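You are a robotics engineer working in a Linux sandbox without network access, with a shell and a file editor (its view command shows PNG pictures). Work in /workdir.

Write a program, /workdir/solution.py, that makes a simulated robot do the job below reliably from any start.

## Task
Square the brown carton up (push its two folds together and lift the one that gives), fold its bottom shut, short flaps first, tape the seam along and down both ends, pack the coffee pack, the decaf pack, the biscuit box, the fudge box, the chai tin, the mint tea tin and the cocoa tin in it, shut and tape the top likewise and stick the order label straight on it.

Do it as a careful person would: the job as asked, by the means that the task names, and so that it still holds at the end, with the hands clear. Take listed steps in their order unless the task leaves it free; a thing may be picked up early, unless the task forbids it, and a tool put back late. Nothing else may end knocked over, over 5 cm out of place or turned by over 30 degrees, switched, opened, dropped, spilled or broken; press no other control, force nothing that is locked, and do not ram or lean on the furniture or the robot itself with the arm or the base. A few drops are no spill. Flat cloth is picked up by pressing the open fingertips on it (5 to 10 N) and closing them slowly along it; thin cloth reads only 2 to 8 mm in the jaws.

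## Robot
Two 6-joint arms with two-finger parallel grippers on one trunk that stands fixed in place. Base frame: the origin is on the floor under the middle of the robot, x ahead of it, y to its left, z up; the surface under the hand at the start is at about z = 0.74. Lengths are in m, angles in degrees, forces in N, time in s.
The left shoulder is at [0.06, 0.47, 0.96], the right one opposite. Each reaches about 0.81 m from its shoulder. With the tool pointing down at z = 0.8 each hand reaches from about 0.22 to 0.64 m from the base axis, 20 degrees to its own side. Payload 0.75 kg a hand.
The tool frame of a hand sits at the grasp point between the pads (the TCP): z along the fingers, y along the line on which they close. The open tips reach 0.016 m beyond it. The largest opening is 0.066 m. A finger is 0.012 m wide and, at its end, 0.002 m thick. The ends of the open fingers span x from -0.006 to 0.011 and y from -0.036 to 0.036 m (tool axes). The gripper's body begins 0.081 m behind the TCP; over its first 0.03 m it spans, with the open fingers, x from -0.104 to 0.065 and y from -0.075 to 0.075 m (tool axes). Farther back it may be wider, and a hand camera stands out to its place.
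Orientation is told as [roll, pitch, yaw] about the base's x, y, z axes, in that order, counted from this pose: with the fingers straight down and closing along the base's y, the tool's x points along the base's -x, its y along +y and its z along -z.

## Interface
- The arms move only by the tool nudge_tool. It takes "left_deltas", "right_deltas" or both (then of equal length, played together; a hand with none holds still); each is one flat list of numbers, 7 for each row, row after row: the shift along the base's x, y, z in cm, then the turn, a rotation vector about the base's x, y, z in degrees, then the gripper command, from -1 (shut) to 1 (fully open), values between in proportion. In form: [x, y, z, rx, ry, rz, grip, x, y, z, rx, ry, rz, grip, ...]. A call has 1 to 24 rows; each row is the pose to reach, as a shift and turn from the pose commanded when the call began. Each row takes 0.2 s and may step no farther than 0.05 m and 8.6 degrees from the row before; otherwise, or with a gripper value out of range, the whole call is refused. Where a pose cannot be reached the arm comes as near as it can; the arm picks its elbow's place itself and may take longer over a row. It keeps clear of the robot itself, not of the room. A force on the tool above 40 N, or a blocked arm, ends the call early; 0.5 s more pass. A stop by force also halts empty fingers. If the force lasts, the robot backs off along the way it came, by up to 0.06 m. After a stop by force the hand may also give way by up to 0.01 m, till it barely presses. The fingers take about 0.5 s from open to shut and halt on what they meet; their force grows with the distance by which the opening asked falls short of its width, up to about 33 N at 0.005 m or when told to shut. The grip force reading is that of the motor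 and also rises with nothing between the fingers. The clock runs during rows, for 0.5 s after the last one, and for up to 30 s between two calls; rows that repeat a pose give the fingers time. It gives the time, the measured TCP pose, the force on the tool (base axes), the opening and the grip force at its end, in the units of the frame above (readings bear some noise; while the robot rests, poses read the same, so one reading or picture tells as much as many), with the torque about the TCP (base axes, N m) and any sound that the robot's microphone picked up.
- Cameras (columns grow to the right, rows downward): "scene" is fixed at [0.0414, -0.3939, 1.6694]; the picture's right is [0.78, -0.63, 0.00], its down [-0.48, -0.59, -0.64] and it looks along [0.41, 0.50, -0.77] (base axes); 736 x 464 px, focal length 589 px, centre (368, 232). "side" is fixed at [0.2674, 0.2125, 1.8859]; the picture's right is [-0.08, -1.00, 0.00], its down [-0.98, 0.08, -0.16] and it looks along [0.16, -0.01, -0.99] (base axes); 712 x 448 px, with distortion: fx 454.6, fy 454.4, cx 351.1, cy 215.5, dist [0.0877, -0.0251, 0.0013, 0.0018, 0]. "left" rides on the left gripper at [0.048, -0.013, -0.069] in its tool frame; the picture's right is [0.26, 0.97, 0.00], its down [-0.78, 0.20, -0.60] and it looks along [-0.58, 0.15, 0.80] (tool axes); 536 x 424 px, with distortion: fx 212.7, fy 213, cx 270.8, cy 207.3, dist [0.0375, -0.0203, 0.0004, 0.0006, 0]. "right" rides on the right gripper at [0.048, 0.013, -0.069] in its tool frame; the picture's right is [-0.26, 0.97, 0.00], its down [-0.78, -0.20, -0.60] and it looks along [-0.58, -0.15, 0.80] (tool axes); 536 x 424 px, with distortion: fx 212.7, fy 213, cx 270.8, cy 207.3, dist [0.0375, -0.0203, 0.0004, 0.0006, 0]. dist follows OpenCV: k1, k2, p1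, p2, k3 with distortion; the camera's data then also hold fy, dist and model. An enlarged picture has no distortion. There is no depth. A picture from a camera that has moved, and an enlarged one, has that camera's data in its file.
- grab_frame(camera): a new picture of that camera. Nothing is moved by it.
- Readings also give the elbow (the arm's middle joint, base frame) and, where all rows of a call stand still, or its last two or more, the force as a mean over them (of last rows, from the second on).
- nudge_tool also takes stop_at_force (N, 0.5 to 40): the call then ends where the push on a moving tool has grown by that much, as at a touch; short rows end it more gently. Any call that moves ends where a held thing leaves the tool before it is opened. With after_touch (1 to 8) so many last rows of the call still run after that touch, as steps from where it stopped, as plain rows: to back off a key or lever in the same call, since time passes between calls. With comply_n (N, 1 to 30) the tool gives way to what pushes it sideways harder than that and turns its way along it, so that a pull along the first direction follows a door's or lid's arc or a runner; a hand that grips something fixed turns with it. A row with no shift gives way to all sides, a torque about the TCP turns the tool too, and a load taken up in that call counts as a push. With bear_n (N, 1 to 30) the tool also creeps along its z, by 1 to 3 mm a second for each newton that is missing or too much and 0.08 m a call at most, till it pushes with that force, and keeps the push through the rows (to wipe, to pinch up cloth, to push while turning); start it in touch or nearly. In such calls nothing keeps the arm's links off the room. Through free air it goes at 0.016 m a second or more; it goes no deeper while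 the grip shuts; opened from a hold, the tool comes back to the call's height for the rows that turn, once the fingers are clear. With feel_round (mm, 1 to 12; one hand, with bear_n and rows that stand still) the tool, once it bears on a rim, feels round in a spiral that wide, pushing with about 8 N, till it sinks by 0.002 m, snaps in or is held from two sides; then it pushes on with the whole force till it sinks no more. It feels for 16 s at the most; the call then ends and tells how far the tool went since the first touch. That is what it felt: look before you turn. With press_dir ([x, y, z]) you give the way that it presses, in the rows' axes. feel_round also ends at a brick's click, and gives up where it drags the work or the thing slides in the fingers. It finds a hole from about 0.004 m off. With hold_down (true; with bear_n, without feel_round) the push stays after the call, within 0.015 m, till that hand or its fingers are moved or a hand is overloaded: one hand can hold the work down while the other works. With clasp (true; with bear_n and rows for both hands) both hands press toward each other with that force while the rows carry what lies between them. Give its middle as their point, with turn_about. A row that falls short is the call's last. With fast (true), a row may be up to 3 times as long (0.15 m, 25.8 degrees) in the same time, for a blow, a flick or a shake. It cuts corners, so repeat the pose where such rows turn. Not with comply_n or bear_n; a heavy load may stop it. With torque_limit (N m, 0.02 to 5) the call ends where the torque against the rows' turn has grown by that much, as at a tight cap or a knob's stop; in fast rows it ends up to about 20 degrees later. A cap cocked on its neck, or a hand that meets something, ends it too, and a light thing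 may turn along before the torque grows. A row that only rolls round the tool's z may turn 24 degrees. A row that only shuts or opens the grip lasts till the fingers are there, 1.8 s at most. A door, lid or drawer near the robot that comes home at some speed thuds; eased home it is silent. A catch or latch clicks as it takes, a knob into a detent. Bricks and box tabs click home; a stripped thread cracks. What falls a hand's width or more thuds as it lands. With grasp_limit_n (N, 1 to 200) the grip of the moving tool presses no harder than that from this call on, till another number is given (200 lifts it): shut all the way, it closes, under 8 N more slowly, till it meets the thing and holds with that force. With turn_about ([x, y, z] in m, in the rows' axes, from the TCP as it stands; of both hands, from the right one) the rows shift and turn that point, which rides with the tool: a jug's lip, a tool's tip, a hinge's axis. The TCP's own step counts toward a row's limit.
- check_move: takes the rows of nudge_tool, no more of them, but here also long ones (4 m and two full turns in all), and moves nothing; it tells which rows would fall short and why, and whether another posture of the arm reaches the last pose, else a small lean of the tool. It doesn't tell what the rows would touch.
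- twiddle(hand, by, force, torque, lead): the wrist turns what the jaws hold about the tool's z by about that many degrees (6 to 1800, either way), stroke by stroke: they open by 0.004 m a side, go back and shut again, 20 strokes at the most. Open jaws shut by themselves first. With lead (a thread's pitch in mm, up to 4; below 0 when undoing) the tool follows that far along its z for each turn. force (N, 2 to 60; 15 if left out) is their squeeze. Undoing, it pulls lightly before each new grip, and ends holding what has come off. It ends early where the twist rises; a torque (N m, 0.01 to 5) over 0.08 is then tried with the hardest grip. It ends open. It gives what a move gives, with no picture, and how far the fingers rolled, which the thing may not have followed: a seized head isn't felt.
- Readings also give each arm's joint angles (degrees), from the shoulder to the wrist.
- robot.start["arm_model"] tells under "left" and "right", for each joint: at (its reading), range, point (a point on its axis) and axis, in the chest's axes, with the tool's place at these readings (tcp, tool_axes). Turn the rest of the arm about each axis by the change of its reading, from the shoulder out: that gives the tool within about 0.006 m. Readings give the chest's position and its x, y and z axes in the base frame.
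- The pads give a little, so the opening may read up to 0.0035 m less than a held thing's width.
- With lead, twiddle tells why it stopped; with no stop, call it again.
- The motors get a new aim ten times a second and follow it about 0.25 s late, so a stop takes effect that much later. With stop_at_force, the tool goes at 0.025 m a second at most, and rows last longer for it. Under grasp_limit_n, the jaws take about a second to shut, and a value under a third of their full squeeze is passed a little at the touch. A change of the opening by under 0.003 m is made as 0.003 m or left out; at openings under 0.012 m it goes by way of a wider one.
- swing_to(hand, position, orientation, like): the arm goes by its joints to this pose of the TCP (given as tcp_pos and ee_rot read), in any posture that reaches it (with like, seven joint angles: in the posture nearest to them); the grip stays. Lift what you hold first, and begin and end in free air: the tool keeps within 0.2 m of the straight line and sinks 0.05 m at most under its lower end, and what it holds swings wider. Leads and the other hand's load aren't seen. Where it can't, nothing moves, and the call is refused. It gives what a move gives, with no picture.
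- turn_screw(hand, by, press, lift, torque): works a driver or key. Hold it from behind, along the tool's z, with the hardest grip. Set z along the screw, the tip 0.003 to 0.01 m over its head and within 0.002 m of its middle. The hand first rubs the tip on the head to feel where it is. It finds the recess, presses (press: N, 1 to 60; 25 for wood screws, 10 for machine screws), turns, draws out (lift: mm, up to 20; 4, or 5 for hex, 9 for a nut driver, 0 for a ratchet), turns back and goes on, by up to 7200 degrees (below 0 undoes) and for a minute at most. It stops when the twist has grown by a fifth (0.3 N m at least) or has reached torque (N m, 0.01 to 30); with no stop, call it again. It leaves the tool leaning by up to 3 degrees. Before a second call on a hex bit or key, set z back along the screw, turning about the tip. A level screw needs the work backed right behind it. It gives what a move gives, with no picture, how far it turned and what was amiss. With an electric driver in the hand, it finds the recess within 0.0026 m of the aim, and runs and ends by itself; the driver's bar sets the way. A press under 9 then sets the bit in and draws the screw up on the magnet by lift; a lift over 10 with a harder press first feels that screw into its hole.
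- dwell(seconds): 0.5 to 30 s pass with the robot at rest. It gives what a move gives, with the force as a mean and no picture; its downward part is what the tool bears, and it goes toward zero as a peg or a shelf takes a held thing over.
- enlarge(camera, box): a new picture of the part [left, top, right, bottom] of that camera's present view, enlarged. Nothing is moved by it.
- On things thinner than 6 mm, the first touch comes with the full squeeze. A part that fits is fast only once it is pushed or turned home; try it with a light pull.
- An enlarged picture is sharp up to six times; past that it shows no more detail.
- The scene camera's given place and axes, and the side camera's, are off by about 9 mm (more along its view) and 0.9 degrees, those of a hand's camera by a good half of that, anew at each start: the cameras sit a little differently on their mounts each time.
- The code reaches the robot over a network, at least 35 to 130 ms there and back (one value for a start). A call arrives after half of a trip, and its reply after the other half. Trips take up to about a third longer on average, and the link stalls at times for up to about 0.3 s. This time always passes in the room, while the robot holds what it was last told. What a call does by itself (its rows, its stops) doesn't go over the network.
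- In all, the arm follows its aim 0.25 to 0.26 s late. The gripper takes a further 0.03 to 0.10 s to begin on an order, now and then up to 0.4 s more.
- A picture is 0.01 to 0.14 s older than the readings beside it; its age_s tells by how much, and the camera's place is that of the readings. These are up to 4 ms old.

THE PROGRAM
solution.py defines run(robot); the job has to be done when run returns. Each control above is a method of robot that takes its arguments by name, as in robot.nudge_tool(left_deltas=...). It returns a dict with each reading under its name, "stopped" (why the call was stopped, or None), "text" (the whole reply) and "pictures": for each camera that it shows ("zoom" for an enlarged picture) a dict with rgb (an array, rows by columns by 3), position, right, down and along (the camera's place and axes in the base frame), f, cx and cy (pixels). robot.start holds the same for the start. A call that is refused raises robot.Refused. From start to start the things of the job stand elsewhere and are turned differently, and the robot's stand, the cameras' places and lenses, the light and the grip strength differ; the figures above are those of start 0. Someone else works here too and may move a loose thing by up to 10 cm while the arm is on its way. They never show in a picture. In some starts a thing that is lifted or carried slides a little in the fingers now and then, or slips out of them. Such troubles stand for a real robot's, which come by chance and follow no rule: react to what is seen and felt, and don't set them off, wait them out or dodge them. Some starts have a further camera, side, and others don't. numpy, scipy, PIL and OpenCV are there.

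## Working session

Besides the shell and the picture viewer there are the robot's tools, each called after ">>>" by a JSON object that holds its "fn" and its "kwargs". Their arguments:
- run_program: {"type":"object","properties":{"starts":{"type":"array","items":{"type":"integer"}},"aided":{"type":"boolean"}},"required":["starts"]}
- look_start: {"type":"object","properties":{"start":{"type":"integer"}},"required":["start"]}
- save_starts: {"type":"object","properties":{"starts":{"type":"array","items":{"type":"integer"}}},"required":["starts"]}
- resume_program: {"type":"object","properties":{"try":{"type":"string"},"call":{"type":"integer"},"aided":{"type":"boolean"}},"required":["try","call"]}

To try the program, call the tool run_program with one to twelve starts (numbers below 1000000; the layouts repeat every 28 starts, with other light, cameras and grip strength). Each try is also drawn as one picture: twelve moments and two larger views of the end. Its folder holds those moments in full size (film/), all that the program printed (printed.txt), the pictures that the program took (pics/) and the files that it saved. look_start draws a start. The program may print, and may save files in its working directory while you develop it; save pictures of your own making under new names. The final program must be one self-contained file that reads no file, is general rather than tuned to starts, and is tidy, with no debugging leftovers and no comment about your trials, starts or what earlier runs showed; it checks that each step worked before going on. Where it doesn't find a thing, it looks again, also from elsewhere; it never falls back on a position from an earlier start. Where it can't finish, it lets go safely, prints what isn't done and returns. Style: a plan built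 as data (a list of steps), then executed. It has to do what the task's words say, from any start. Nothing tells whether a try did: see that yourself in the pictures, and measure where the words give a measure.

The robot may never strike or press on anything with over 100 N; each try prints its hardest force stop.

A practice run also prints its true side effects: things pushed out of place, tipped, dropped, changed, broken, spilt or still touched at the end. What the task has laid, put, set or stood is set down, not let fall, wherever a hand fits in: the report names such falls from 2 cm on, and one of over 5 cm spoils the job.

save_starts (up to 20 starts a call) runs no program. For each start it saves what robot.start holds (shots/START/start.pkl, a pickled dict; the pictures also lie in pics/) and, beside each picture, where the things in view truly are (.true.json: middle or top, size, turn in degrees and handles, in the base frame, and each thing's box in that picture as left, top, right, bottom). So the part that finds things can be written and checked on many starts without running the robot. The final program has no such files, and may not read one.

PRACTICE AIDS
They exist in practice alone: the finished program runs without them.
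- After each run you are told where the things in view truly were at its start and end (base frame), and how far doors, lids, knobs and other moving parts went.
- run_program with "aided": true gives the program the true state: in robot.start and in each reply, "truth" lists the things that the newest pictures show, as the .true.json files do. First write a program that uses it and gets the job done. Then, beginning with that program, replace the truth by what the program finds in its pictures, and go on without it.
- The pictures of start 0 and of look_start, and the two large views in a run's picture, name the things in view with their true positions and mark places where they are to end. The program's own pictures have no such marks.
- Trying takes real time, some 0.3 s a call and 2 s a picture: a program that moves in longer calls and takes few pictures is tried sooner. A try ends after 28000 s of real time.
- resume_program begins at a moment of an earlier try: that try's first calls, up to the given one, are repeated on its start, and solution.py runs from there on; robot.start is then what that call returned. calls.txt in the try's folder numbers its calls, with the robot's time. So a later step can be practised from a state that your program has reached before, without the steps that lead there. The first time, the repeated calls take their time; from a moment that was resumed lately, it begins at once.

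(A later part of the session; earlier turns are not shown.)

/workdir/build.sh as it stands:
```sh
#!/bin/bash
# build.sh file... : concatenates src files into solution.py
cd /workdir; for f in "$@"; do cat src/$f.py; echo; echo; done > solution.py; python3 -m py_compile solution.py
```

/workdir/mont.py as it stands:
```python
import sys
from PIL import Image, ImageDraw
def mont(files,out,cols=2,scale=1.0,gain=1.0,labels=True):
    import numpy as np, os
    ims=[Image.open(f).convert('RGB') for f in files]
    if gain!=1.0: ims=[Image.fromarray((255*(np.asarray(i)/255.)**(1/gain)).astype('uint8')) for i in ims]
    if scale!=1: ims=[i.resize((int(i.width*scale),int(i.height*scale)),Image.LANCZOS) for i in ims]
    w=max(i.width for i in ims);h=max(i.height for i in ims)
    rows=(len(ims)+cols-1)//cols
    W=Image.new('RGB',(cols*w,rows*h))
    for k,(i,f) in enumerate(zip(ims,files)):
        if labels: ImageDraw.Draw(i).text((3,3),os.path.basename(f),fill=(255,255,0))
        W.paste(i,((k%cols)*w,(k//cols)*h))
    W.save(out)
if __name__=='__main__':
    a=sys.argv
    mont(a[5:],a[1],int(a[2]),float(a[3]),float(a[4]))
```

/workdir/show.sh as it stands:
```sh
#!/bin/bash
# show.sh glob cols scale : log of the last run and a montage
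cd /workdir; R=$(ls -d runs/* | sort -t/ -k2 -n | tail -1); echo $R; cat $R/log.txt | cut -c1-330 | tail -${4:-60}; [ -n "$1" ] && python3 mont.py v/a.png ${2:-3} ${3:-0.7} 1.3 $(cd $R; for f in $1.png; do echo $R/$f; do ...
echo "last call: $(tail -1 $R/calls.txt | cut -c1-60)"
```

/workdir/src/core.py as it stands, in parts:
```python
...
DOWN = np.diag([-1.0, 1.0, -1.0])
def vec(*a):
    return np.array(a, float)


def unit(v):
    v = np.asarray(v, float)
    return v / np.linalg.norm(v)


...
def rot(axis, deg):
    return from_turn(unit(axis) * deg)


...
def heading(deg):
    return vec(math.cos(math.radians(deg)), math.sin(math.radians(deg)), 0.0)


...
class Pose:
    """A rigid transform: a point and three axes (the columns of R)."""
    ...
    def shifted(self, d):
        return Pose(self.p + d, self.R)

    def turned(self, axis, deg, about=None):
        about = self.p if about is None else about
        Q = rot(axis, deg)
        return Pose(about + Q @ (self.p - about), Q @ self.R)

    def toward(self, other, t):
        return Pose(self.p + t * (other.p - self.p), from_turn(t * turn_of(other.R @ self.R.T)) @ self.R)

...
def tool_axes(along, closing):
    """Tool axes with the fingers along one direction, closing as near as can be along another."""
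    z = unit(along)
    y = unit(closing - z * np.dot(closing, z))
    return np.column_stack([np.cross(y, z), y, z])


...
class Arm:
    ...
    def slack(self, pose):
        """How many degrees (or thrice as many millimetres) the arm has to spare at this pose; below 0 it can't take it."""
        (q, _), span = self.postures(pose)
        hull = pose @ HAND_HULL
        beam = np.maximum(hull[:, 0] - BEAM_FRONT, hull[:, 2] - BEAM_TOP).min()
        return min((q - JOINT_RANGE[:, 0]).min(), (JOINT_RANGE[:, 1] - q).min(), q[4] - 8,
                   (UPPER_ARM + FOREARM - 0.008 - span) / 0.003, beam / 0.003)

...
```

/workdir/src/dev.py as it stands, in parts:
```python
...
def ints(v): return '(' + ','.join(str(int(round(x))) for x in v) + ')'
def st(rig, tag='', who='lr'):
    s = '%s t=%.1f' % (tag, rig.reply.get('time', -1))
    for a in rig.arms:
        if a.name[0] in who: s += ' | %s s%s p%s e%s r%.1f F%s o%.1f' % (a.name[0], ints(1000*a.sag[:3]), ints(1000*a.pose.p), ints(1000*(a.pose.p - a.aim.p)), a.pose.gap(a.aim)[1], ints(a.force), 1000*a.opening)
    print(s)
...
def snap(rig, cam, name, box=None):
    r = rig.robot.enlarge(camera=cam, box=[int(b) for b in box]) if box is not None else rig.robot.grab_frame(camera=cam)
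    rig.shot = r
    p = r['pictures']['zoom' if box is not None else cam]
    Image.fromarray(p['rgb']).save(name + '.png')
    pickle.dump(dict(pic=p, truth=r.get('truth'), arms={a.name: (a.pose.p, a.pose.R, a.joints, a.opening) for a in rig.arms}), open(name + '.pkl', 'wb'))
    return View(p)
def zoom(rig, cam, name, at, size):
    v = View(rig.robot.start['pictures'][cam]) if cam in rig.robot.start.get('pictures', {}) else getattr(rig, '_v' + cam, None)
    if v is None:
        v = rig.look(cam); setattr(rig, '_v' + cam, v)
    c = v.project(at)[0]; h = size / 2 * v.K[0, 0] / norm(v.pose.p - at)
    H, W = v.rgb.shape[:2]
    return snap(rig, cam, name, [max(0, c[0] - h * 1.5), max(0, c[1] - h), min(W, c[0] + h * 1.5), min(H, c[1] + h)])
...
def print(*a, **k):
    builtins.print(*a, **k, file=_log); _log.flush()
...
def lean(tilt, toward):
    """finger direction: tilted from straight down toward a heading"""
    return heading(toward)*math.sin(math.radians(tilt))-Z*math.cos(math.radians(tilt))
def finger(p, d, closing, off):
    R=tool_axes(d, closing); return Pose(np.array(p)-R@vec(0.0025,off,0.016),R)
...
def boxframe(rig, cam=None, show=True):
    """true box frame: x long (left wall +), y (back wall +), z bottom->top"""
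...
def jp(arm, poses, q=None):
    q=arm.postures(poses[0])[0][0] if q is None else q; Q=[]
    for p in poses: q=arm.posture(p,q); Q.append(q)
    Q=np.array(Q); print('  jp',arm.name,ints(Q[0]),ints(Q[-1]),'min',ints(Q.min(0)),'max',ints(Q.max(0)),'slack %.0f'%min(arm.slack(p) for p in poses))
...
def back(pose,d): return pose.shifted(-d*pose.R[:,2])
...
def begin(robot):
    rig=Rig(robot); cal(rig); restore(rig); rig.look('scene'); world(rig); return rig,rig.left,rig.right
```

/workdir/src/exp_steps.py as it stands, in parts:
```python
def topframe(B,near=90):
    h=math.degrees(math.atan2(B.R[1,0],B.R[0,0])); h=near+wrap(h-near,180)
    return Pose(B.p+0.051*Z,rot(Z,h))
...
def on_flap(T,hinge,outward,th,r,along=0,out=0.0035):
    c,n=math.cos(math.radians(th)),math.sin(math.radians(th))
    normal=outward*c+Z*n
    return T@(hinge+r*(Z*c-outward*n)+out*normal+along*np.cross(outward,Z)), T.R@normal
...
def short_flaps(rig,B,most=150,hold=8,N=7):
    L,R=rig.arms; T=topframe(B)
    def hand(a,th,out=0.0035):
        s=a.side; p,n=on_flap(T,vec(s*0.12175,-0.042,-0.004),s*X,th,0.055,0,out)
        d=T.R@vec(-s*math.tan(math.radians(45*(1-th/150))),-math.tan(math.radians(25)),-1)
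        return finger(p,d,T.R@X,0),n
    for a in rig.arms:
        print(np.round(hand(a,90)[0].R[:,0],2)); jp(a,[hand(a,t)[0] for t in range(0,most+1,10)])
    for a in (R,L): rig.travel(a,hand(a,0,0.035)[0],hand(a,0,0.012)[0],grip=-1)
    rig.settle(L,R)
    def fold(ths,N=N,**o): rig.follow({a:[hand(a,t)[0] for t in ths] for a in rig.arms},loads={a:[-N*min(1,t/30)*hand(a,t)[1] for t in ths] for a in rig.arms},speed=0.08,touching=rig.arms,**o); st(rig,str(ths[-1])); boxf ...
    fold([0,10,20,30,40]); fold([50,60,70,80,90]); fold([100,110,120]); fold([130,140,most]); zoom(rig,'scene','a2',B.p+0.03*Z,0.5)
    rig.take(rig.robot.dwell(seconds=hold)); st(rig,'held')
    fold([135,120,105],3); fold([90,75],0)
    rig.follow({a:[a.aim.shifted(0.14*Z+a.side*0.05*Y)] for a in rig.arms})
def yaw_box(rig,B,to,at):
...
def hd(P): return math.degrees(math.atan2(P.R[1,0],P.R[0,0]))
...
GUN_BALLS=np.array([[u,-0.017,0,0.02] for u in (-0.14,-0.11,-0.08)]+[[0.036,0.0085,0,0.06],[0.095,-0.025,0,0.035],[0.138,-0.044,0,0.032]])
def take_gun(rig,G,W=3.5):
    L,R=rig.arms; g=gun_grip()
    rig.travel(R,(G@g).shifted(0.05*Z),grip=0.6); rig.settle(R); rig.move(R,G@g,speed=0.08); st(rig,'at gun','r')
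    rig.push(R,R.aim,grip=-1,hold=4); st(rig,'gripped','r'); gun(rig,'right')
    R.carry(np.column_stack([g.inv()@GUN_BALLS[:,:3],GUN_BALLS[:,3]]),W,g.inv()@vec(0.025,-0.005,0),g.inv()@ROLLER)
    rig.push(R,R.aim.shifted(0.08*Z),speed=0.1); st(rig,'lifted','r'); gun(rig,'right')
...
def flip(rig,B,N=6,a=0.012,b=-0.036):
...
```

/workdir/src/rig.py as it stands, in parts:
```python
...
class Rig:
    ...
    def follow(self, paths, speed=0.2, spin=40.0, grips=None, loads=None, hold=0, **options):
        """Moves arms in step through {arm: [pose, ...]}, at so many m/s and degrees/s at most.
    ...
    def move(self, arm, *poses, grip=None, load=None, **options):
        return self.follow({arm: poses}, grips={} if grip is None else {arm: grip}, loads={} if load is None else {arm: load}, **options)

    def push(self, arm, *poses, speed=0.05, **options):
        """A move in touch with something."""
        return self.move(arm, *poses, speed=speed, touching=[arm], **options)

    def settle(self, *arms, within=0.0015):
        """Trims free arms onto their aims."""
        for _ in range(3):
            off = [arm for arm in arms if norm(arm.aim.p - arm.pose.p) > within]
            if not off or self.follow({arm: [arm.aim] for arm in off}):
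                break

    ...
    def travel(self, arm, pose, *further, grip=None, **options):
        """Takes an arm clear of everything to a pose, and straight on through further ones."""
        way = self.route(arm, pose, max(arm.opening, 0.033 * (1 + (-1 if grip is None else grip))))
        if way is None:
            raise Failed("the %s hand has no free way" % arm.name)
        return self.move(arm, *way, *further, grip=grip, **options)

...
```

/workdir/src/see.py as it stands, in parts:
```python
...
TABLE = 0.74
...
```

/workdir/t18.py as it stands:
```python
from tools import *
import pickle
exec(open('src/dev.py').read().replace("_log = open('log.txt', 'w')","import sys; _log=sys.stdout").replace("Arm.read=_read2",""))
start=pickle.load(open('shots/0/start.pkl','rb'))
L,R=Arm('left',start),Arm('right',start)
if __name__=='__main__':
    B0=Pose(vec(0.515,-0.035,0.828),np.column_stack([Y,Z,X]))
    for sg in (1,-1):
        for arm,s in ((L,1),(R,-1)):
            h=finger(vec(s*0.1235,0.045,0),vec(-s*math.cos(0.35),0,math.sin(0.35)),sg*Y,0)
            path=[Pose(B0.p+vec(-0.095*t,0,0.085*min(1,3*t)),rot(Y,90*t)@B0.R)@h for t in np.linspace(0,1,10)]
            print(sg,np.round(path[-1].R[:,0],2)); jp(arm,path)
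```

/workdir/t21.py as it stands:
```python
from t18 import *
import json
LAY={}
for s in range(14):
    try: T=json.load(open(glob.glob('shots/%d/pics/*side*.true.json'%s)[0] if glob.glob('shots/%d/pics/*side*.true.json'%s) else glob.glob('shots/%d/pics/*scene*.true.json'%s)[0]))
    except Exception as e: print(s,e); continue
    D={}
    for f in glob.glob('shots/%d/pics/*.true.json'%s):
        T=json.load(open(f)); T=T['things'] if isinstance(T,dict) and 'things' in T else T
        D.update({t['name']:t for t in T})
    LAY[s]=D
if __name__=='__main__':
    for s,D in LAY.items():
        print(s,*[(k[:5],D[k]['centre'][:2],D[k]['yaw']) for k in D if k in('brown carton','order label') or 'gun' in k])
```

View /workdir/start0/pics/000_scene.png

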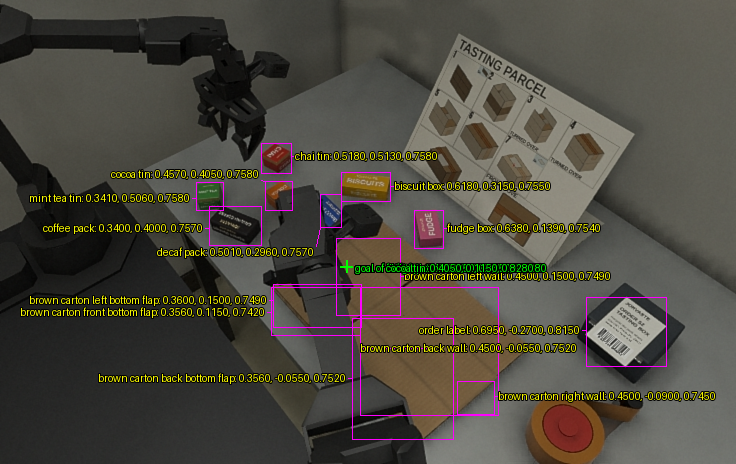

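```bash
cd /workdir; sed -i 's/def take_gun(rig,G,W=3.5)/def take_gun(rig,G,W=5.5)/; s/,65)/,55)/g; s/,65,0/,55,0/g; s/,185)/,170)/g; s/,185,0/,170,0/g' src/exp_steps.py
cat > src/exp.py <<'E'
START=4
def experiment(robot):
    rig,L,R=begin(robot)
    B=boxframe(rig,'scene'); rig.box=(B,(0.25,0.18,0.275)); T=topframe(B); N=7
    def hand(a,th,out=0.0035):
        s=a.side; p,n=on_flap(T,vec(s*0.12175,-0.042,-0.004),s*X,th,0.055,0,out)
        d=T.R@vec(-s*math.tan(math.radians(45*(1-th/150))),-math.tan(math.radians(25)),-1)
        return finger(p,d,T.R@X,0),n
    for a in (R,L): rig.travel(a,hand(a,0,0.035)[0],hand(a,0,0.012)[0],grip=-1)
    rig.settle(L,R)
    def fold(ths,N=N,**o): rig.follow({a:[hand(a,t)[0] for t in ths] for a in rig.arms},loads={a:[-N*min(1,t/30)*hand(a,t)[1] for t in ths] for a in rig.arms},speed=0.08,touching=rig.arms,**o); print(ths[-1],'t',rig.reply['time'],[ints(a.force) for a in rig.arms]); boxframe(rig,'scene')
    fold(range(0,111,10)); fold([95,80,65,50,40],0)
    fold(range(50,111,10)); fold([95,80,65,50,40],0)
    fold(range(50,111,10)); robot.dwell(seconds=30); boxframe(rig,'scene'); fold([95,80,65,50,40],0)
    fold(range(50,111,10)); robot.dwell(seconds=30);  robot.dwell(seconds=30); boxframe(rig,'scene'); fold([95,80,65,50,40],0)
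    fold(range(50,131,10)); fold([110,95,80,65,50],0)
    fold(range(60,131,10)); robot.dwell(seconds=30); boxframe(rig,'scene'); fold([110,95,80,65,50],0)
E
./build.sh core see calib rig dev exp_steps exp
```

```text
(no output)
```

>>> {"fn": "resume_program", "kwargs": {"try": "065_start4", "call": 40, "aided": true}}

```text
start 4: the program ran to its end; ended at 222 s after 37 calls; force stops 0; side effects: none; picture: runs/089_start4/film.png
truly, at the start (base frame, m): brown carton middle [0.4, -0.085, 0.742], turned -90.0 degrees; coffee pack middle [0.304, 0.172, 0.757], turned -114.0 degrees; brown carton inside top [0.355, -0.085, 0.828], turned -90.0 degrees; decaf pack middle [0.42, 0.333, 0.757], turned 74.0 degrees; biscuit box middle [0.461, 0.151, 0.755], turned 24.0 degrees; fudge box middle [0.603, -0.041, 0.754], turned -148.0 degrees; chai tin middle [0.575, 0.096, 0.758], turned 164.0 degrees; mint tea tin middle [0.5, 0.245, 0.758], turned 106.0 degrees; cocoa tin middle [0.618, 0.211, 0.758], turned 14.0 degrees; order label middle [0.645, -0.47, 0.815], turned -90.0 degrees; brown carton left bottom flap middle [0.31, -0.05, 0.749], turned to 0.0 degrees (shut 90.0, open 0.0); brown carton front bottom flap middle [0.306, -0.085, 0.742], turned to 0.0 degrees (shut 90.0, open 0.0); brown carton left wall middle [0.4, -0.05, 0.749], turned to 2.0 degrees (shut 90.0, open 0.0); brown carton back bottom flap middle [0.306, -0.255, 0.752], turned to 0.0 degrees (shut 90.0, open 0.0); brown carton back wall middle [0.4, -0.255, 0.752], turned to 178.0 degrees (shut 90.0, open 0.0); brown carton left top flap middle [0.49, -0.05, 0.749], turned to 0.0 degrees (shut 90.0, open 0.0)
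truly, at the end (base frame, m): brown carton middle [0.319, -0.041, 0.876], turned -92.0 degrees; coffee pack middle [0.304, 0.172, 0.757], turned -114.0 degrees; brown carton inside top [0.406, -0.044, 0.921], turned -92.0 degrees; decaf pack middle [0.42, 0.333, 0.757], turned 74.0 degrees; biscuit box middle [0.461, 0.151, 0.755], turned 24.0 degrees; fudge box middle [0.603, -0.041, 0.754], turned -148.0 degrees; chai tin middle [0.575, 0.096, 0.758], turned 164.0 degrees; mint tea tin middle [0.5, 0.245, 0.758], turned 106.0 degrees; cocoa tin middle [0.618, 0.211, 0.758], turned 14.0 degrees; order label middle [0.645, -0.47, 0.815], turned -90.0 degrees; brown carton right bottom flap middle [0.404, -0.125, 0.925], turned to 88.0 degrees (shut 90.0, open 0.0); brown carton left bottom flap middle [0.407, 0.033, 0.925], turned to 87.1 degrees (shut 90.0, open 0.0); brown carton left wall middle [0.41, 0.076, 0.876], turned to 88.6 degrees (shut 90.0, open 0.0); brown carton right wall middle [0.402, -0.168, 0.876], turned to 88.6 degrees (shut 90.0, open 0.0); brown carton back bottom flap middle [0.493, -0.051, 0.97], turned to -0.4 degrees (shut 90.0, open 0.0); brown carton back wall middle [0.492, -0.051, 0.876], turned to 91.4 degrees (shut 90.0, open 0.0)
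truly, parts that move: brown carton left bottom flap turns from 90 (shut) to 0 (open) degrees: 0 at the start, 0 to 143.9 on the way, 87.1 at the end; brown carton front bottom flap turns from 90 (shut) to 0 (open) degrees: 0 at the start, 0 to 0 on the way, 0 at the end; brown carton left wall turns from 90 (shut) to 0 (open) degrees: 2 at the start, 2 to 135 on the way, 88.6 at the end; brown carton back bottom flap turns from 90 (shut) to 0 (open) degrees: 0 at the start, -2.5 to 1.5 on the way, -0.4 at the end; brown carton back wall turns from 90 (shut) to 0 (open) degrees: 178 at the start, 45 to 178 on the way, 91.4 at the end; brown carton left top flap turns from 90 (shut) to 0 (open) degrees: 0 at the start, 0 to 0 on the way, -0 at the end; brown carton front top flap turns from 90 (shut) to 0 (open) degrees: 0 at the start, 0 to 0 on the way, 0 at the end; brown carton right wall turns from 90 (shut) to 0 (open) degrees: 2 at the start, 2 to 135 on the way, 88.6 at the end
```

```bash
cd /workdir; ./show.sh
```

```text
runs/089_start4
no state None
    B(392,-48,876) hd89.5 up(0,0,-100) phi88.8 res0.6 backB=0 leftB=0 leftT=0 rightB=0
110 t 70.9 ['(-4,5,3)', '(-5,-4,2)']
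    B(393,-46,876) hd89.9 up(0,0,-100) phi88.2 res0.5 backB=0 leftB=121 rightB=123
40 t 73.1 ['(6,-8,0)', '(6,4,0)']
    B(392,-46,876) hd89.8 up(0,0,-100) phi88.2 res0.3 backB=0 leftB=63 rightB=64
110 t 76.0 ['(-5,5,2)', '(-4,-3,3)']
    B(399,-47,876) hd89.8 up(0,0,-100) phi89.1 res0.3 backB=0 leftB=122 rightB=124
40 t 78.2 ['(6,-7,0)', '(7,5,0)']
    B(394,-47,876) hd89.8 up(0,0,-100) phi89.1 res0.3 backB=0 leftB=67 rightB=68
110 t 81.0 ['(-5,6,2)', '(-4,-3,3)']
    B(402,-46,876) hd89.4 up(0,0,-100) phi88.6 res0.6 backB=0 leftB=122 rightB=123
    B(402,-46,876) hd89.4 up(0,0,-100) phi88.6 res0.6 backB=0 leftB=122 rightB=123
40 t 114.1 ['(6,-7,0)', '(6,4,0)']
    B(397,-46,876) hd89.5 up(0,0,-100) phi88.5 res0.7 backB=0 leftB=74 rightB=74
110 t 116.8 ['(-4,5,2)', '(-5,-4,3)']
    B(403,-47,876) hd89.0 up(0,0,-100) phi88.7 res0.3 backB=0 leftB=122 rightB=124
    B(403,-47,876) hd89.0 up(0,0,-100) phi88.7 res0.3 backB=0 leftB=123 rightB=125
40 t 180.6 ['(7,-8,-1)', '(7,4,1)']
    B(400,-46,876) hd89.0 up(0,0,-100) phi88.4 res0.3 backB=0 leftB=75 rightB=75
130 t 183.6 ['(-6,6,2)', '(-5,-3,2)']
    B(408,-46,876) hd88.4 up(0,0,-100) phi88.7 res0.7 leftB=144 rightB=144 rightT=0
50 t 185.8 ['(7,-8,0)', '(6,5,0)']
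    B(403,-46,876) hd88.4 up(0,0,-100) phi88.6 res0.6 backB=0 leftB=80 rightB=80
130 t 188.7 ['(-5,5,2)', '(-4,-3,2)']
    B(409,-46,876) hd88.1 up(0,0,-100) phi88.6 res0.7 leftB=143 rightB=145 rightT=0
    B(409,-46,876) hd88.1 up(0,0,-100) phi88.6 res0.7 leftB=143 rightB=144 rightT=0
50 t 221.8 ['(6,-8,0)', '(7,5,0)']
    B(406,-46,876) hd88.0 up(0,0,-100) phi88.6 res0.4 backB=0 leftB=87 rightB=88
last call: 77 221.9 s grab_frame
```

```bash
cd /workdir; cat > src/exp.py <<'E'
START=4
def experiment(robot):
    rig,L,R=begin(robot)
    B=boxframe(rig,'scene'); rig.box=(B.shifted(-0.043*Z),(0.25,0.18,0.19))
    B=flip(rig,B); rig.box=(B.shifted(0.043*Z),(0.25,0.18,0.19))
    rig.travel(L,Pose(vec(0.36,0.3,1.0),DOWN))
    B=yaw_box(rig,B,-30,(0.38,-0.05)) if False else B
    rig.travel(R,Pose(vec(0.3,-0.35,1.0),DOWN)); zoom(rig,'scene','a4',B.p,0.5); boxframe(rig)
E
sed -i 's/rig.take(rig.robot.dwell/rig.take(rig.robot.dwell/' src/exp_steps.py
./build.sh core see calib rig dev exp_steps exp
```

```text
(no output)
```

>>> {"fn": "resume_program", "kwargs": {"try": "083_start4", "call": 177, "aided": true}}

```text
start 4: the program ran to its end; ended at 300 s after 31 calls; force stops 0; side effects: none; picture: runs/090_start4/film.png
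truly, at the start (base frame, m): brown carton middle [0.4, -0.085, 0.742], turned -90.0 degrees; coffee pack middle [0.304, 0.172, 0.757], turned -114.0 degrees; brown carton inside top [0.355, -0.085, 0.828], turned -90.0 degrees; decaf pack middle [0.42, 0.333, 0.757], turned 74.0 degrees; biscuit box middle [0.461, 0.151, 0.755], turned 24.0 degrees; fudge box middle [0.603, -0.041, 0.754], turned -148.0 degrees; chai tin middle [0.575, 0.096, 0.758], turned 164.0 degrees; mint tea tin middle [0.5, 0.245, 0.758], turned 106.0 degrees; cocoa tin middle [0.618, 0.211, 0.758], turned 14.0 degrees; order label middle [0.645, -0.47, 0.815], turned -90.0 degrees; brown carton left bottom flap middle [0.31, -0.05, 0.749], turned to 0.0 degrees (shut 90.0, open 0.0); brown carton front bottom flap middle [0.306, -0.085, 0.742], turned to 0.0 degrees (shut 90.0, open 0.0); brown carton left wall middle [0.4, -0.05, 0.749], turned to 2.0 degrees (shut 90.0, open 0.0); brown carton back bottom flap middle [0.306, -0.255, 0.752], turned to 0.0 degrees (shut 90.0, open 0.0); brown carton back wall middle [0.4, -0.255, 0.752], turned to 178.0 degrees (shut 90.0, open 0.0); brown carton left top flap middle [0.49, -0.05, 0.749], turned to 0.0 degrees (shut 90.0, open 0.0)
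truly, at the end (base frame, m): brown carton middle [0.399, -0.15, 0.804], turned 164.0 degrees; coffee pack middle [0.304, 0.172, 0.757], turned -114.0 degrees; decaf pack middle [0.42, 0.333, 0.757], turned 74.0 degrees; biscuit box middle [0.461, 0.151, 0.755], turned 24.0 degrees; fudge box middle [0.603, -0.041, 0.754], turned -149.0 degrees; chai tin middle [0.575, 0.096, 0.758], turned 164.0 degrees; mint tea tin middle [0.5, 0.245, 0.758], turned 106.0 degrees; cocoa tin middle [0.618, 0.211, 0.758], turned 14.0 degrees; order label middle [0.645, -0.47, 0.815], turned -90.0 degrees; brown carton front top flap middle [0.39, -0.148, 0.897], turned to 0.0 degrees (shut 90.0, open 0.0); brown carton back top flap middle [0.437, 0.019, 0.897], turned to 0.8 degrees (shut 90.0, open 0.0); red tape gun middle [0.413, -0.526, 0.769], turned 9.0 degrees; brown carton right top flap middle [0.297, -0.03, 0.881], turned to 0.0 degrees (shut 90.0, open 0.0); brown carton left top flap middle [0.53, -0.098, 0.906], turned to -0.0 degrees (shut 90.0, open 0.0); brown carton back wall middle [0.446, 0.017, 0.804], turned to 90.9 degrees (shut 90.0, open 0.0); brown carton front bottom flap middle [0.416, -0.11, 0.754], turned to 90.3 degrees (shut 90.0, open 0.0)
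truly, parts that move: brown carton left bottom flap turns from 90 (shut) to 0 (open) degrees: 0 at the start, 0 to 93.2 on the way, 91.5 at the end; brown carton front bottom flap turns from 90 (shut) to 0 (open) degrees: 0 at the start, 0 to 90.4 on the way, 90.3 at the end; brown carton left wall turns from 90 (shut) to 0 (open) degrees: 2 at the start, 2 to 89.1 on the way, 89.1 at the end; brown carton back bottom flap turns from 90 (shut) to 0 (open) degrees: 0 at the start, 0 to 90.4 on the way, 90.3 at the end; brown carton back wall turns from 90 (shut) to 0 (open) degrees: 178 at the start, 90.9 to 178 on the way, 90.9 at the end; brown carton left top flap turns from 90 (shut) to 0 (open) degrees: 0 at the start, 0 to 0 on the way, -0 at the end; brown carton front top flap turns from 90 (shut) to 0 (open) degrees: 0.4 at the start, 0 to 0.4 on the way, 0 at the end; brown carton back top flap turns from 90 (shut) to 0 (open) degrees: 1.6 at the start, 0.8 to 1.6 on the way, 0.8 at the end
```

```bash
cd /workdir; ./show.sh 'a?' 3 0.6
```

```text
runs/090_start4
    B(419,-66,876) hd164.8 up(0,0,-100) phi89.1 res0.7 backB=90 backT=2 frontB=90 frontT=0 leftB=93
  jp left (30,59,72,89,73,1) (31,55,82,92,72,-121) min (29,45,64,84,72,-121) max (31,59,82,92,73,12) slack 12
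  jp right (19,38,126,125,73,-44) (23,38,131,130,75,-163) min (17,16,123,114,64,-163) max (23,38,131,130,75,-26) slack 14
(0.012, 0.101, 55) t=272.5 | l s(5,-3,3) p(461,32,842) e(1,1,0) r0.4 F(-4,11,4) o0.0 | r s(0,1,0) p(406,-172,842) e(1,-1,0) r0.3 F(-7,-11,7) o0.0
    B(423,-66,876) hd164.9 up(0,0,-100) phi89.1 res0.6 backB=90 backT=1 frontB=90 frontT=0 rightB=92
      theta -0
(0.012, 0.21, 55) t=274.7 | l s(5,-3,3) p(463,32,937) e(3,1,-14) r1.0 F(4,4,-6) o0.0 | r s(0,1,0) p(406,-170,949) e(1,0,-2) r0.8 F(-3,-7,-4) o0.0
    B(425,-63,977) hd164.0 up(-1,-7,-100) phi89.1 res0.6 backB=90 backT=1 frontB=90 frontT=0 rightB=92
      theta 0
(0.027, 0.21, 125) t=277.8 | l s(5,-3,3) p(479,29,950) e(5,2,-4) r1.1 F(-4,8,2) o0.0 | r s(0,1,0) p(417,-171,950) e(-3,3,-4) r1.5 F(-7,-7,1) o0.0
    B(432,-64,913) hd-17.6 up(70,-26,67) phi89.1 res0.5 backB=90 backT=1 frontB=90 frontT=0 rightB=92
      theta 132
(0.041999999999999996, 0.21, 170) t=279.9 | l s(5,-3,3) p(493,26,950) e(6,3,-5) r1.8 F(-7,12,1) o0.0 | r s(0,1,0) p(431,-174,953) e(-2,3,-2) r1.3 F(-8,-8,2) o0.0
    B(473,-77,911) hd-18.5 up(6,-3,100) phi89.1 res0.5 backB=90 backT=1 frontB=90 frontT=0 rightB=92 rightT=0
      theta 176
(0.041999999999999996, 0.15, 170) t=282.5 | l s(5,-3,3) p(493,25,890) e(6,2,-5) r1.7 F(-4,10,2) o0.0 | r s(0,1,0) p(432,-176,894) e(0,2,-1) r1.3 F(-4,-6,2) o0.0
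    B(473,-78,852) hd-17.8 up(8,-3,100) phi89.1 res0.8 backB=90 backT=1 frontB=90 frontT=0 rightB=92 rightT=0
      theta 175
(-0.018, 0.0905, 170) t=284.5 | l s(5,-3,3) p(437,41,834) e(8,2,-1) r1.6 F(9,3,2) o0.0 | r s(0,1,0) p(382,-163,842) e(7,-1,7) r2.2 F(1,-6,7) o0.0
    B(429,-66,806) hd-16.6 up(-11,3,99) phi89.1 res0.7 backB=90 backT=1 frontB=90 frontT=0 rightB=92 rightT=0
      theta -173
(-0.018, 0.0905, 170, 0.005) t=286.1 | l s(5,-3,3) p(427,44,828) e(-3,0,-8) r2.3 F(7,-5,-6) o0.0 | r s(0,1,0) p(372,-164,839) e(-1,3,3) r1.1 F(3,2,-1) o0.0
    B(423,-67,804) hd-16.5 up(-10,3,100) phi89.1 res0.7 backB=90 backT=1 frontB=90 frontT=0 rightB=92 rightT=0
      theta -174
(-0.018, 0.1105, 170, 0.04) t=287.5 | l s(5,-3,3) p(440,78,850) e(1,1,-6) r2.1 F(6,-3,-6) o0.0 | r s(0,1,0) p(363,-198,857) e(-2,2,1) r1.3 F(4,2,-6) o0.0
    B(423,-67,804) hd-16.5 up(-10,3,100) phi89.1 res0.7 backB=90 backT=1 frontB=90 frontT=0 rightB=92 rightT=0
      theta -174
    B(423,-67,804) hd-16.5 up(-10,3,99) phi89.1 res0.7 backT=1 frontB=90 frontT=0 leftT=0 rightT=0
last call: 208 299.9 s enlarge
```

View /workdir/v/a.png

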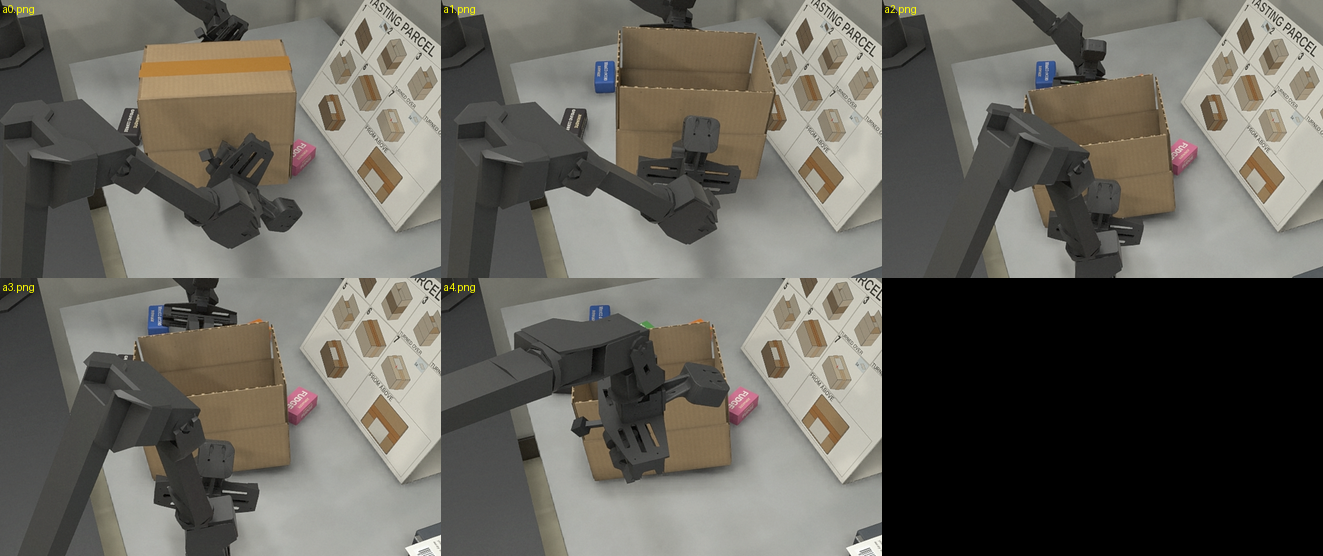

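```bash
cd /workdir; cat > t25.py <<'E'
from t21 import *
S=330
def px(p): return (int((0.65-p[1])*S), int((0.85-p[0])*S))
tiles=[]
col={'coffee':(0,0,0),'decaf':(255,80,0),'biscuit':(0,200,230),'fudge':(180,100,255),'chai':(0,0,220),'mint':(0,180,0),'cocoa':(0,120,255),'order':(150,150,150),'red':(0,0,160)}
def rect(im,c,yaw,size,color,th=-1):
    P=Pose(vec(c[0],c[1],0),rot(Z,yaw)); cv2.fillPoly(im,[np.array([px(P@vec(a*size[0]/2,b*size[1]/2,0)) for a,b in((1,1),(1,-1),(-1,-1),(-1,1))])],color) if th<0 else cv2.polylines(im,[np.array([px(P@vec(a*size[0]/2,b*size[1]/2,0)) for a,b in((1,1),(1,-1),(-1,-1),(-1,1))])],True,color,1)
for s,D in LAY.items():
    im=np.full((int(0.72*S),int(1.32*S),3),255,np.uint8)
    for x in np.arange(0.2,0.85,0.1): cv2.line(im,px((x,0.65)),px((x,-0.7)),(230,230,230))
    for y in np.arange(-0.6,0.65,0.1): cv2.line(im,px((0.1,y)),px((0.85,y)),(230,230,230) if abs(y)>0.01 else (180,180,180))
    for sy in (0.47,-0.47): cv2.circle(im,px((0.06,sy)),int(0.595*S),(200,200,255))
    c=D['brown carton']; F=Pose(c['centre'],rot(Z,c['yaw']+90)); rect(im,F@vec(0,-0.085,0),c['yaw']+90,(0.274,0.41),(170,200,220))
    for k,t in D.items():
        if k.split()[0] in col: rect(im,t['centre'],t['yaw'],t['size'],col[k.split()[0]])
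    rect(im,(0.38,-0.06),-25,(0.247,0.177),(0,0,0),1)
    cv2.putText(im,str(s),(5,20),0,0.6,(0,0,0)); cv2.rectangle(im,(0,0),im.shape[1::-1],(0,0,0)); tiles.append(im)
tiles+= [tiles[0]*0+255]*2
cv2.imwrite('v/a.png',np.vstack([np.hstack(tiles[i:i+4]) for i in range(0,16,4)]))
print(LAY[0].keys()); print(LAY[0]['coffee pack'])
E
python3 t25.py
```

```text
dict_keys(['brown carton', 'coffee pack', 'brown carton inside', 'decaf pack', 'biscuit box', 'fudge box', 'chai tin', 'mint tea tin', 'cocoa tin', 'order label', 'brown carton back bottom flap', 'brown carton front bottom flap', 'brown carton left bottom flap', 'brown carton back wall', 'brown carton left wall', 'brown carton right wall'])
{'name': 'coffee pack', 'centre': [0.34, 0.4, 0.757], 'size': [0.095, 0.048, 0.034], 'yaw': 113.0, 'tilt': 0, 'foot_top_z': [0.74, 0.774], 'box': [270, 74, 346, 124]}
```

View /workdir/v/a.png

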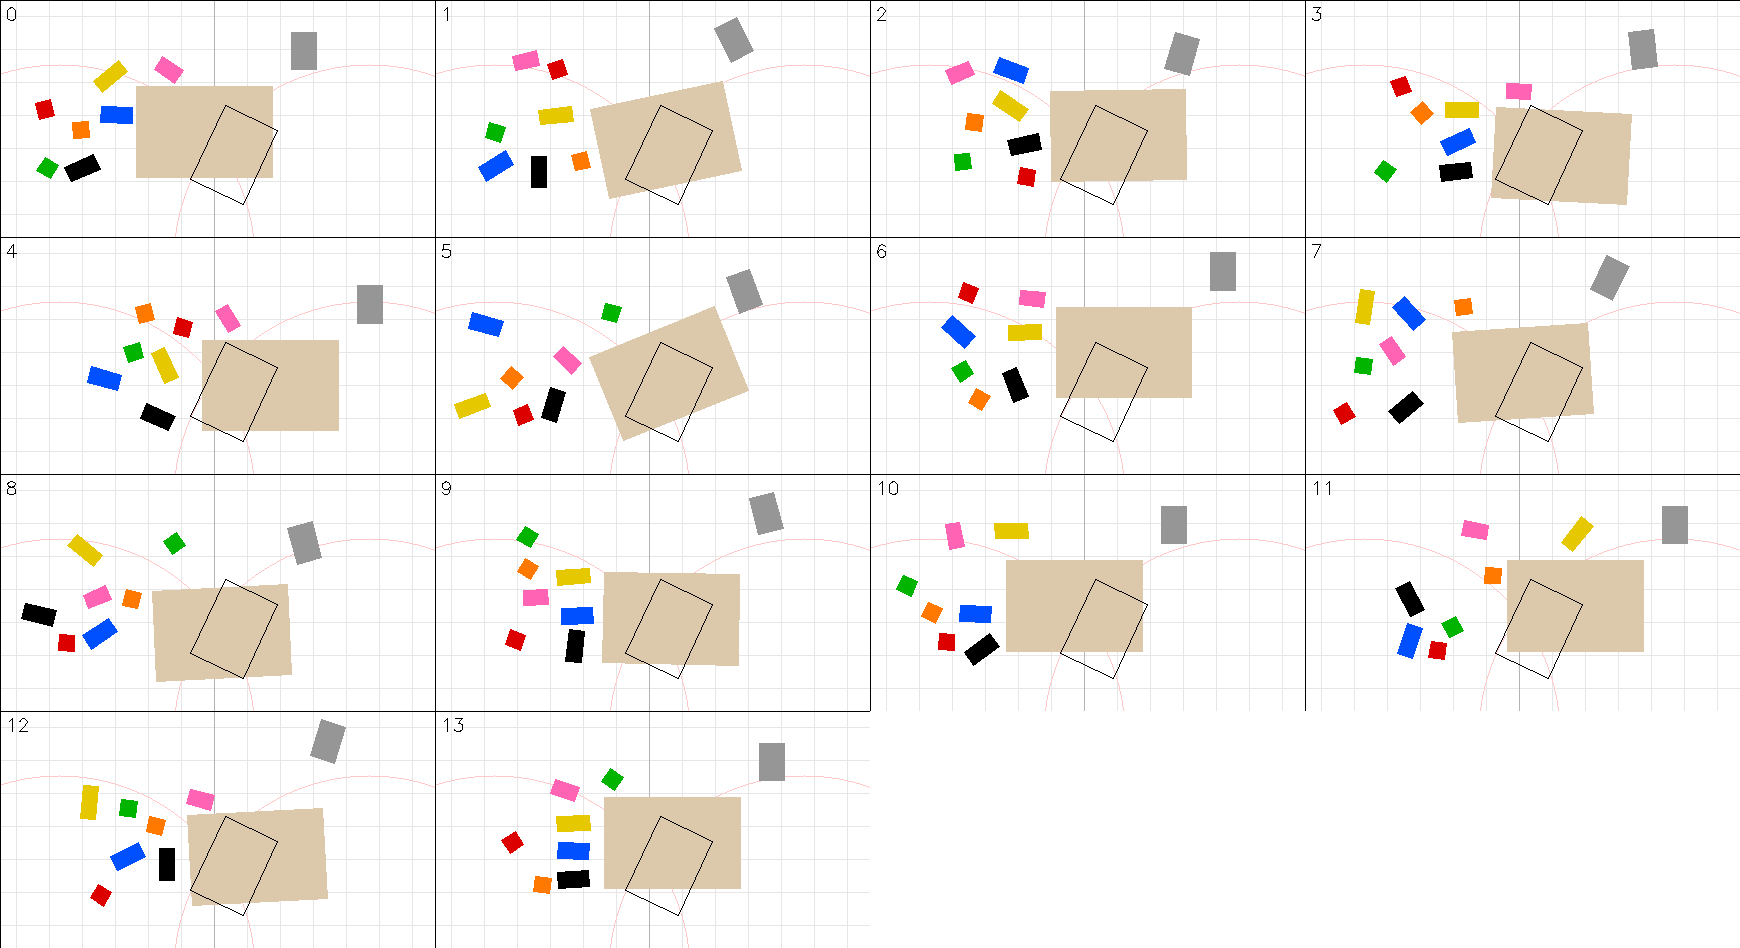

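```bash
cd /workdir; cat > src/exp.py <<'E'
START=4
def watching(arm, eye, target, tilt=22):
    """tool pose whose camera, at eye, sees target"""
    d=unit(target-eye); side=unit(np.cross(d,Z))
    z=rot(side,tilt)@d if False else rot(side,-tilt)@d
    R=tool_axes(z,-side)
    if R[2,0]<0: z=rot(side,-tilt)@d; R=tool_axes(z,side)
    return R
def experiment(robot):
    rig,L,R=begin(robot)
    B=boxframe(rig,'scene'); rig.box=(B.shifted(0.043*Z),(0.25,0.18,0.19))
    T=topframe(B,0); E=T.turned(Z,-28-hd(T)); E.p=vec(0.38,-0.06,TABLE+0.0545+0.051)
    path=[T.toward(E,t).shifted(0.02*Z) for t in np.linspace(0,1,4)]
    grasp=lambda P,out,g: P@Pose(vec(0,-0.08675,0.074+out),tool_axes(-Z,Y*g))
    g=max((1,-1),key=lambda g: min(R.slack(grasp(P,0,g)) for P in path))
    G=Pose(B.p+0.051*B.R[:,2],B.R)
    rig.travel(R,grasp(G,0.07,g),grasp(G,0.04,g),grip=0.3); rig.settle(R)
    rig.move(R,grasp(G,0,g),speed=0.08); rig.push(R,R.aim,grip=-1,hold=3); st(rig,'pinched','r')
    rig.push(R,*[grasp(P,0,g) for P in path+[E]],speed=0.1,spin=40); st(rig,'turned','r')
    rig.push(R,R.aim,grip=0.3,hold=2); rig.move(R,back(R.aim,0.07)); B=boxframe(rig,'scene'); rig.box=(B.shifted(0.043*Z),(0.25,0.18,0.19))
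    for a,p,h in ((L,vec(0.33,0.2,1.0),-80),(R,vec(0.36,-0.32,1.0),85)):
        for k,(tilt,sg) in enumerate(((25,1),(60,-1))):
            P=Pose(p,tool_axes(lean(tilt,h),sg*heading(h+90))); print(a.name,P.R[:,0]); jp(a,[P])
            if a.slack(P)>0: rig.travel(a,P,grip=1); snap(rig,a.name,'a%d'%(k+2*(a is R)))
E
./build.sh core see calib rig dev exp_steps exp
```

```text
(no output)
```

>>> {"fn": "resume_program", "kwargs": {"try": "090_start4", "call": 208, "aided": true}}

```text
start 4: the program ran to its end; ended at 340 s after 22 calls; force stops 0; side effects: none; picture: runs/091_start4/film.png
truly, at the start (base frame, m): brown carton middle [0.4, -0.085, 0.742], turned -90.0 degrees; coffee pack middle [0.304, 0.172, 0.757], turned -114.0 degrees; brown carton inside top [0.355, -0.085, 0.828], turned -90.0 degrees; decaf pack middle [0.42, 0.333, 0.757], turned 74.0 degrees; biscuit box middle [0.461, 0.151, 0.755], turned 24.0 degrees; fudge box middle [0.603, -0.041, 0.754], turned -148.0 degrees; chai tin middle [0.575, 0.096, 0.758], turned 164.0 degrees; mint tea tin middle [0.5, 0.245, 0.758], turned 106.0 degrees; cocoa tin middle [0.618, 0.211, 0.758], turned 14.0 degrees; order label middle [0.645, -0.47, 0.815], turned -90.0 degrees; brown carton left bottom flap middle [0.31, -0.05, 0.749], turned to 0.0 degrees (shut 90.0, open 0.0); brown carton front bottom flap middle [0.306, -0.085, 0.742], turned to 0.0 degrees (shut 90.0, open 0.0); brown carton left wall middle [0.4, -0.05, 0.749], turned to 2.0 degrees (shut 90.0, open 0.0); brown carton back bottom flap middle [0.306, -0.255, 0.752], turned to 0.0 degrees (shut 90.0, open 0.0); brown carton back wall middle [0.4, -0.255, 0.752], turned to 178.0 degrees (shut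 90.0, open 0.0); brown carton left top flap middle [0.49, -0.05, 0.749], turned to 0.0 degrees (shut 90.0, open 0.0)
truly, at the end (base frame, m): brown carton middle [0.34, -0.137, 0.792], turned 151.0 degrees; coffee pack middle [0.304, 0.172, 0.757], turned -114.0 degrees; decaf pack middle [0.42, 0.333, 0.757], turned 74.0 degrees; biscuit box middle [0.461, 0.151, 0.755], turned 24.0 degrees; fudge box middle [0.603, -0.041, 0.754], turned -149.0 degrees; chai tin middle [0.575, 0.096, 0.758], turned 164.0 degrees; mint tea tin middle [0.5, 0.245, 0.758], turned 106.0 degrees; cocoa tin middle [0.618, 0.211, 0.758], turned 14.0 degrees; order label middle [0.645, -0.47, 0.815], turned -90.0 degrees; brown carton front top flap middle [0.34, -0.137, 0.886], turned to 0.0 degrees (shut 90.0, open 0.0); brown carton back top flap middle [0.421, 0.016, 0.886], turned to 0.8 degrees (shut 90.0, open 0.0); brown carton right top flap middle [0.273, -0.002, 0.882], turned to -0.0 degrees (shut 90.0, open 0.0); brown carton left top flap middle [0.487, -0.118, 0.882], turned to 0.0 degrees (shut 90.0, open 0.0); brown carton back wall middle [0.421, 0.017, 0.792], turned to 90.9 degrees (shut 90.0, open 0.0); brown carton right wall middle [0.274, -0.001, 0.792], turned to 89.1 degrees (shut 90.0, open 0.0); red tape gun middle [0.413, -0.526, 0.769], turned 9.0 degrees
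truly, parts that move: brown carton left bottom flap turns from 90 (shut) to 0 (open) degrees: 0 at the start, 0 to 93.2 on the way, 91.5 at the end; brown carton front bottom flap turns from 90 (shut) to 0 (open) degrees: 0 at the start, 0 to 90.4 on the way, 90.3 at the end; brown carton left wall turns from 90 (shut) to 0 (open) degrees: 2 at the start, 2 to 89.1 on the way, 89.1 at the end; brown carton back bottom flap turns from 90 (shut) to 0 (open) degrees: 0 at the start, 0 to 90.4 on the way, 90.3 at the end; brown carton back wall turns from 90 (shut) to 0 (open) degrees: 178 at the start, 90.9 to 178 on the way, 90.9 at the end; brown carton left top flap turns from 90 (shut) to 0 (open) degrees: 0 at the start, 0 to 0 on the way, 0 at the end; brown carton front top flap turns from 90 (shut) to 0 (open) degrees: 0.4 at the start, 0 to 0.8 on the way, 0 at the end; brown carton back top flap turns from 90 (shut) to 0 (open) degrees: 1.6 at the start, 0.8 to 1.6 on the way, 0.8 at the end
```

```bash
cd /workdir; ./show.sh 'a?' 2 1.0
```

```text
runs/091_start4
    B(423,-67,804) hd-16.5 up(-10,3,99) phi89.1 res0.7 backT=1 frontB=90 frontT=0 leftT=0 rightT=0
pinched t=308.6 | r s(1,0,3) p(385,-148,930) e(-1,-1,2) r0.2 F(-5,-6,5) o2.3
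turned t=311.1 | r s(1,0,3) p(338,-137,923) e(-1,-1,4) r0.5 F(0,1,4) o2.3
    B(380,-60,792) hd-28.6 up(0,0,100) phi89.1 res0.8 backT=1 frontB=90 frontT=0 leftT=0 rightT=0
left [-0.1574  0.8925 -0.4226]
  jp left (37,-6,112,18,56,-47) (37,-6,112,18,56,-47) min (37,-6,112,18,56,-47) max (37,-6,112,18,56,-47) slack 49
left [ 0.0868 -0.4924  0.866 ]
  jp left (24,-9,133,75,47,76) (24,-9,133,75,47,76) min (24,-9,133,75,47,76) max (24,-9,133,75,47,76) slack 40
right [-0.079  -0.9029 -0.4226]
  jp right (12,-9,115,28,69,-83) (12,-9,115,28,69,-83) min (12,-9,115,28,69,-83) max (12,-9,115,28,69,-83) slack 58
right [0.0436 0.4981 0.866 ]
  jp right (-6,-5,128,67,75,58) (-6,-5,128,67,75,58) min (-6,-5,128,67,75,58) max (-6,-5,128,67,75,58) slack 50
last call: 230 340.4 s grab_frame
```

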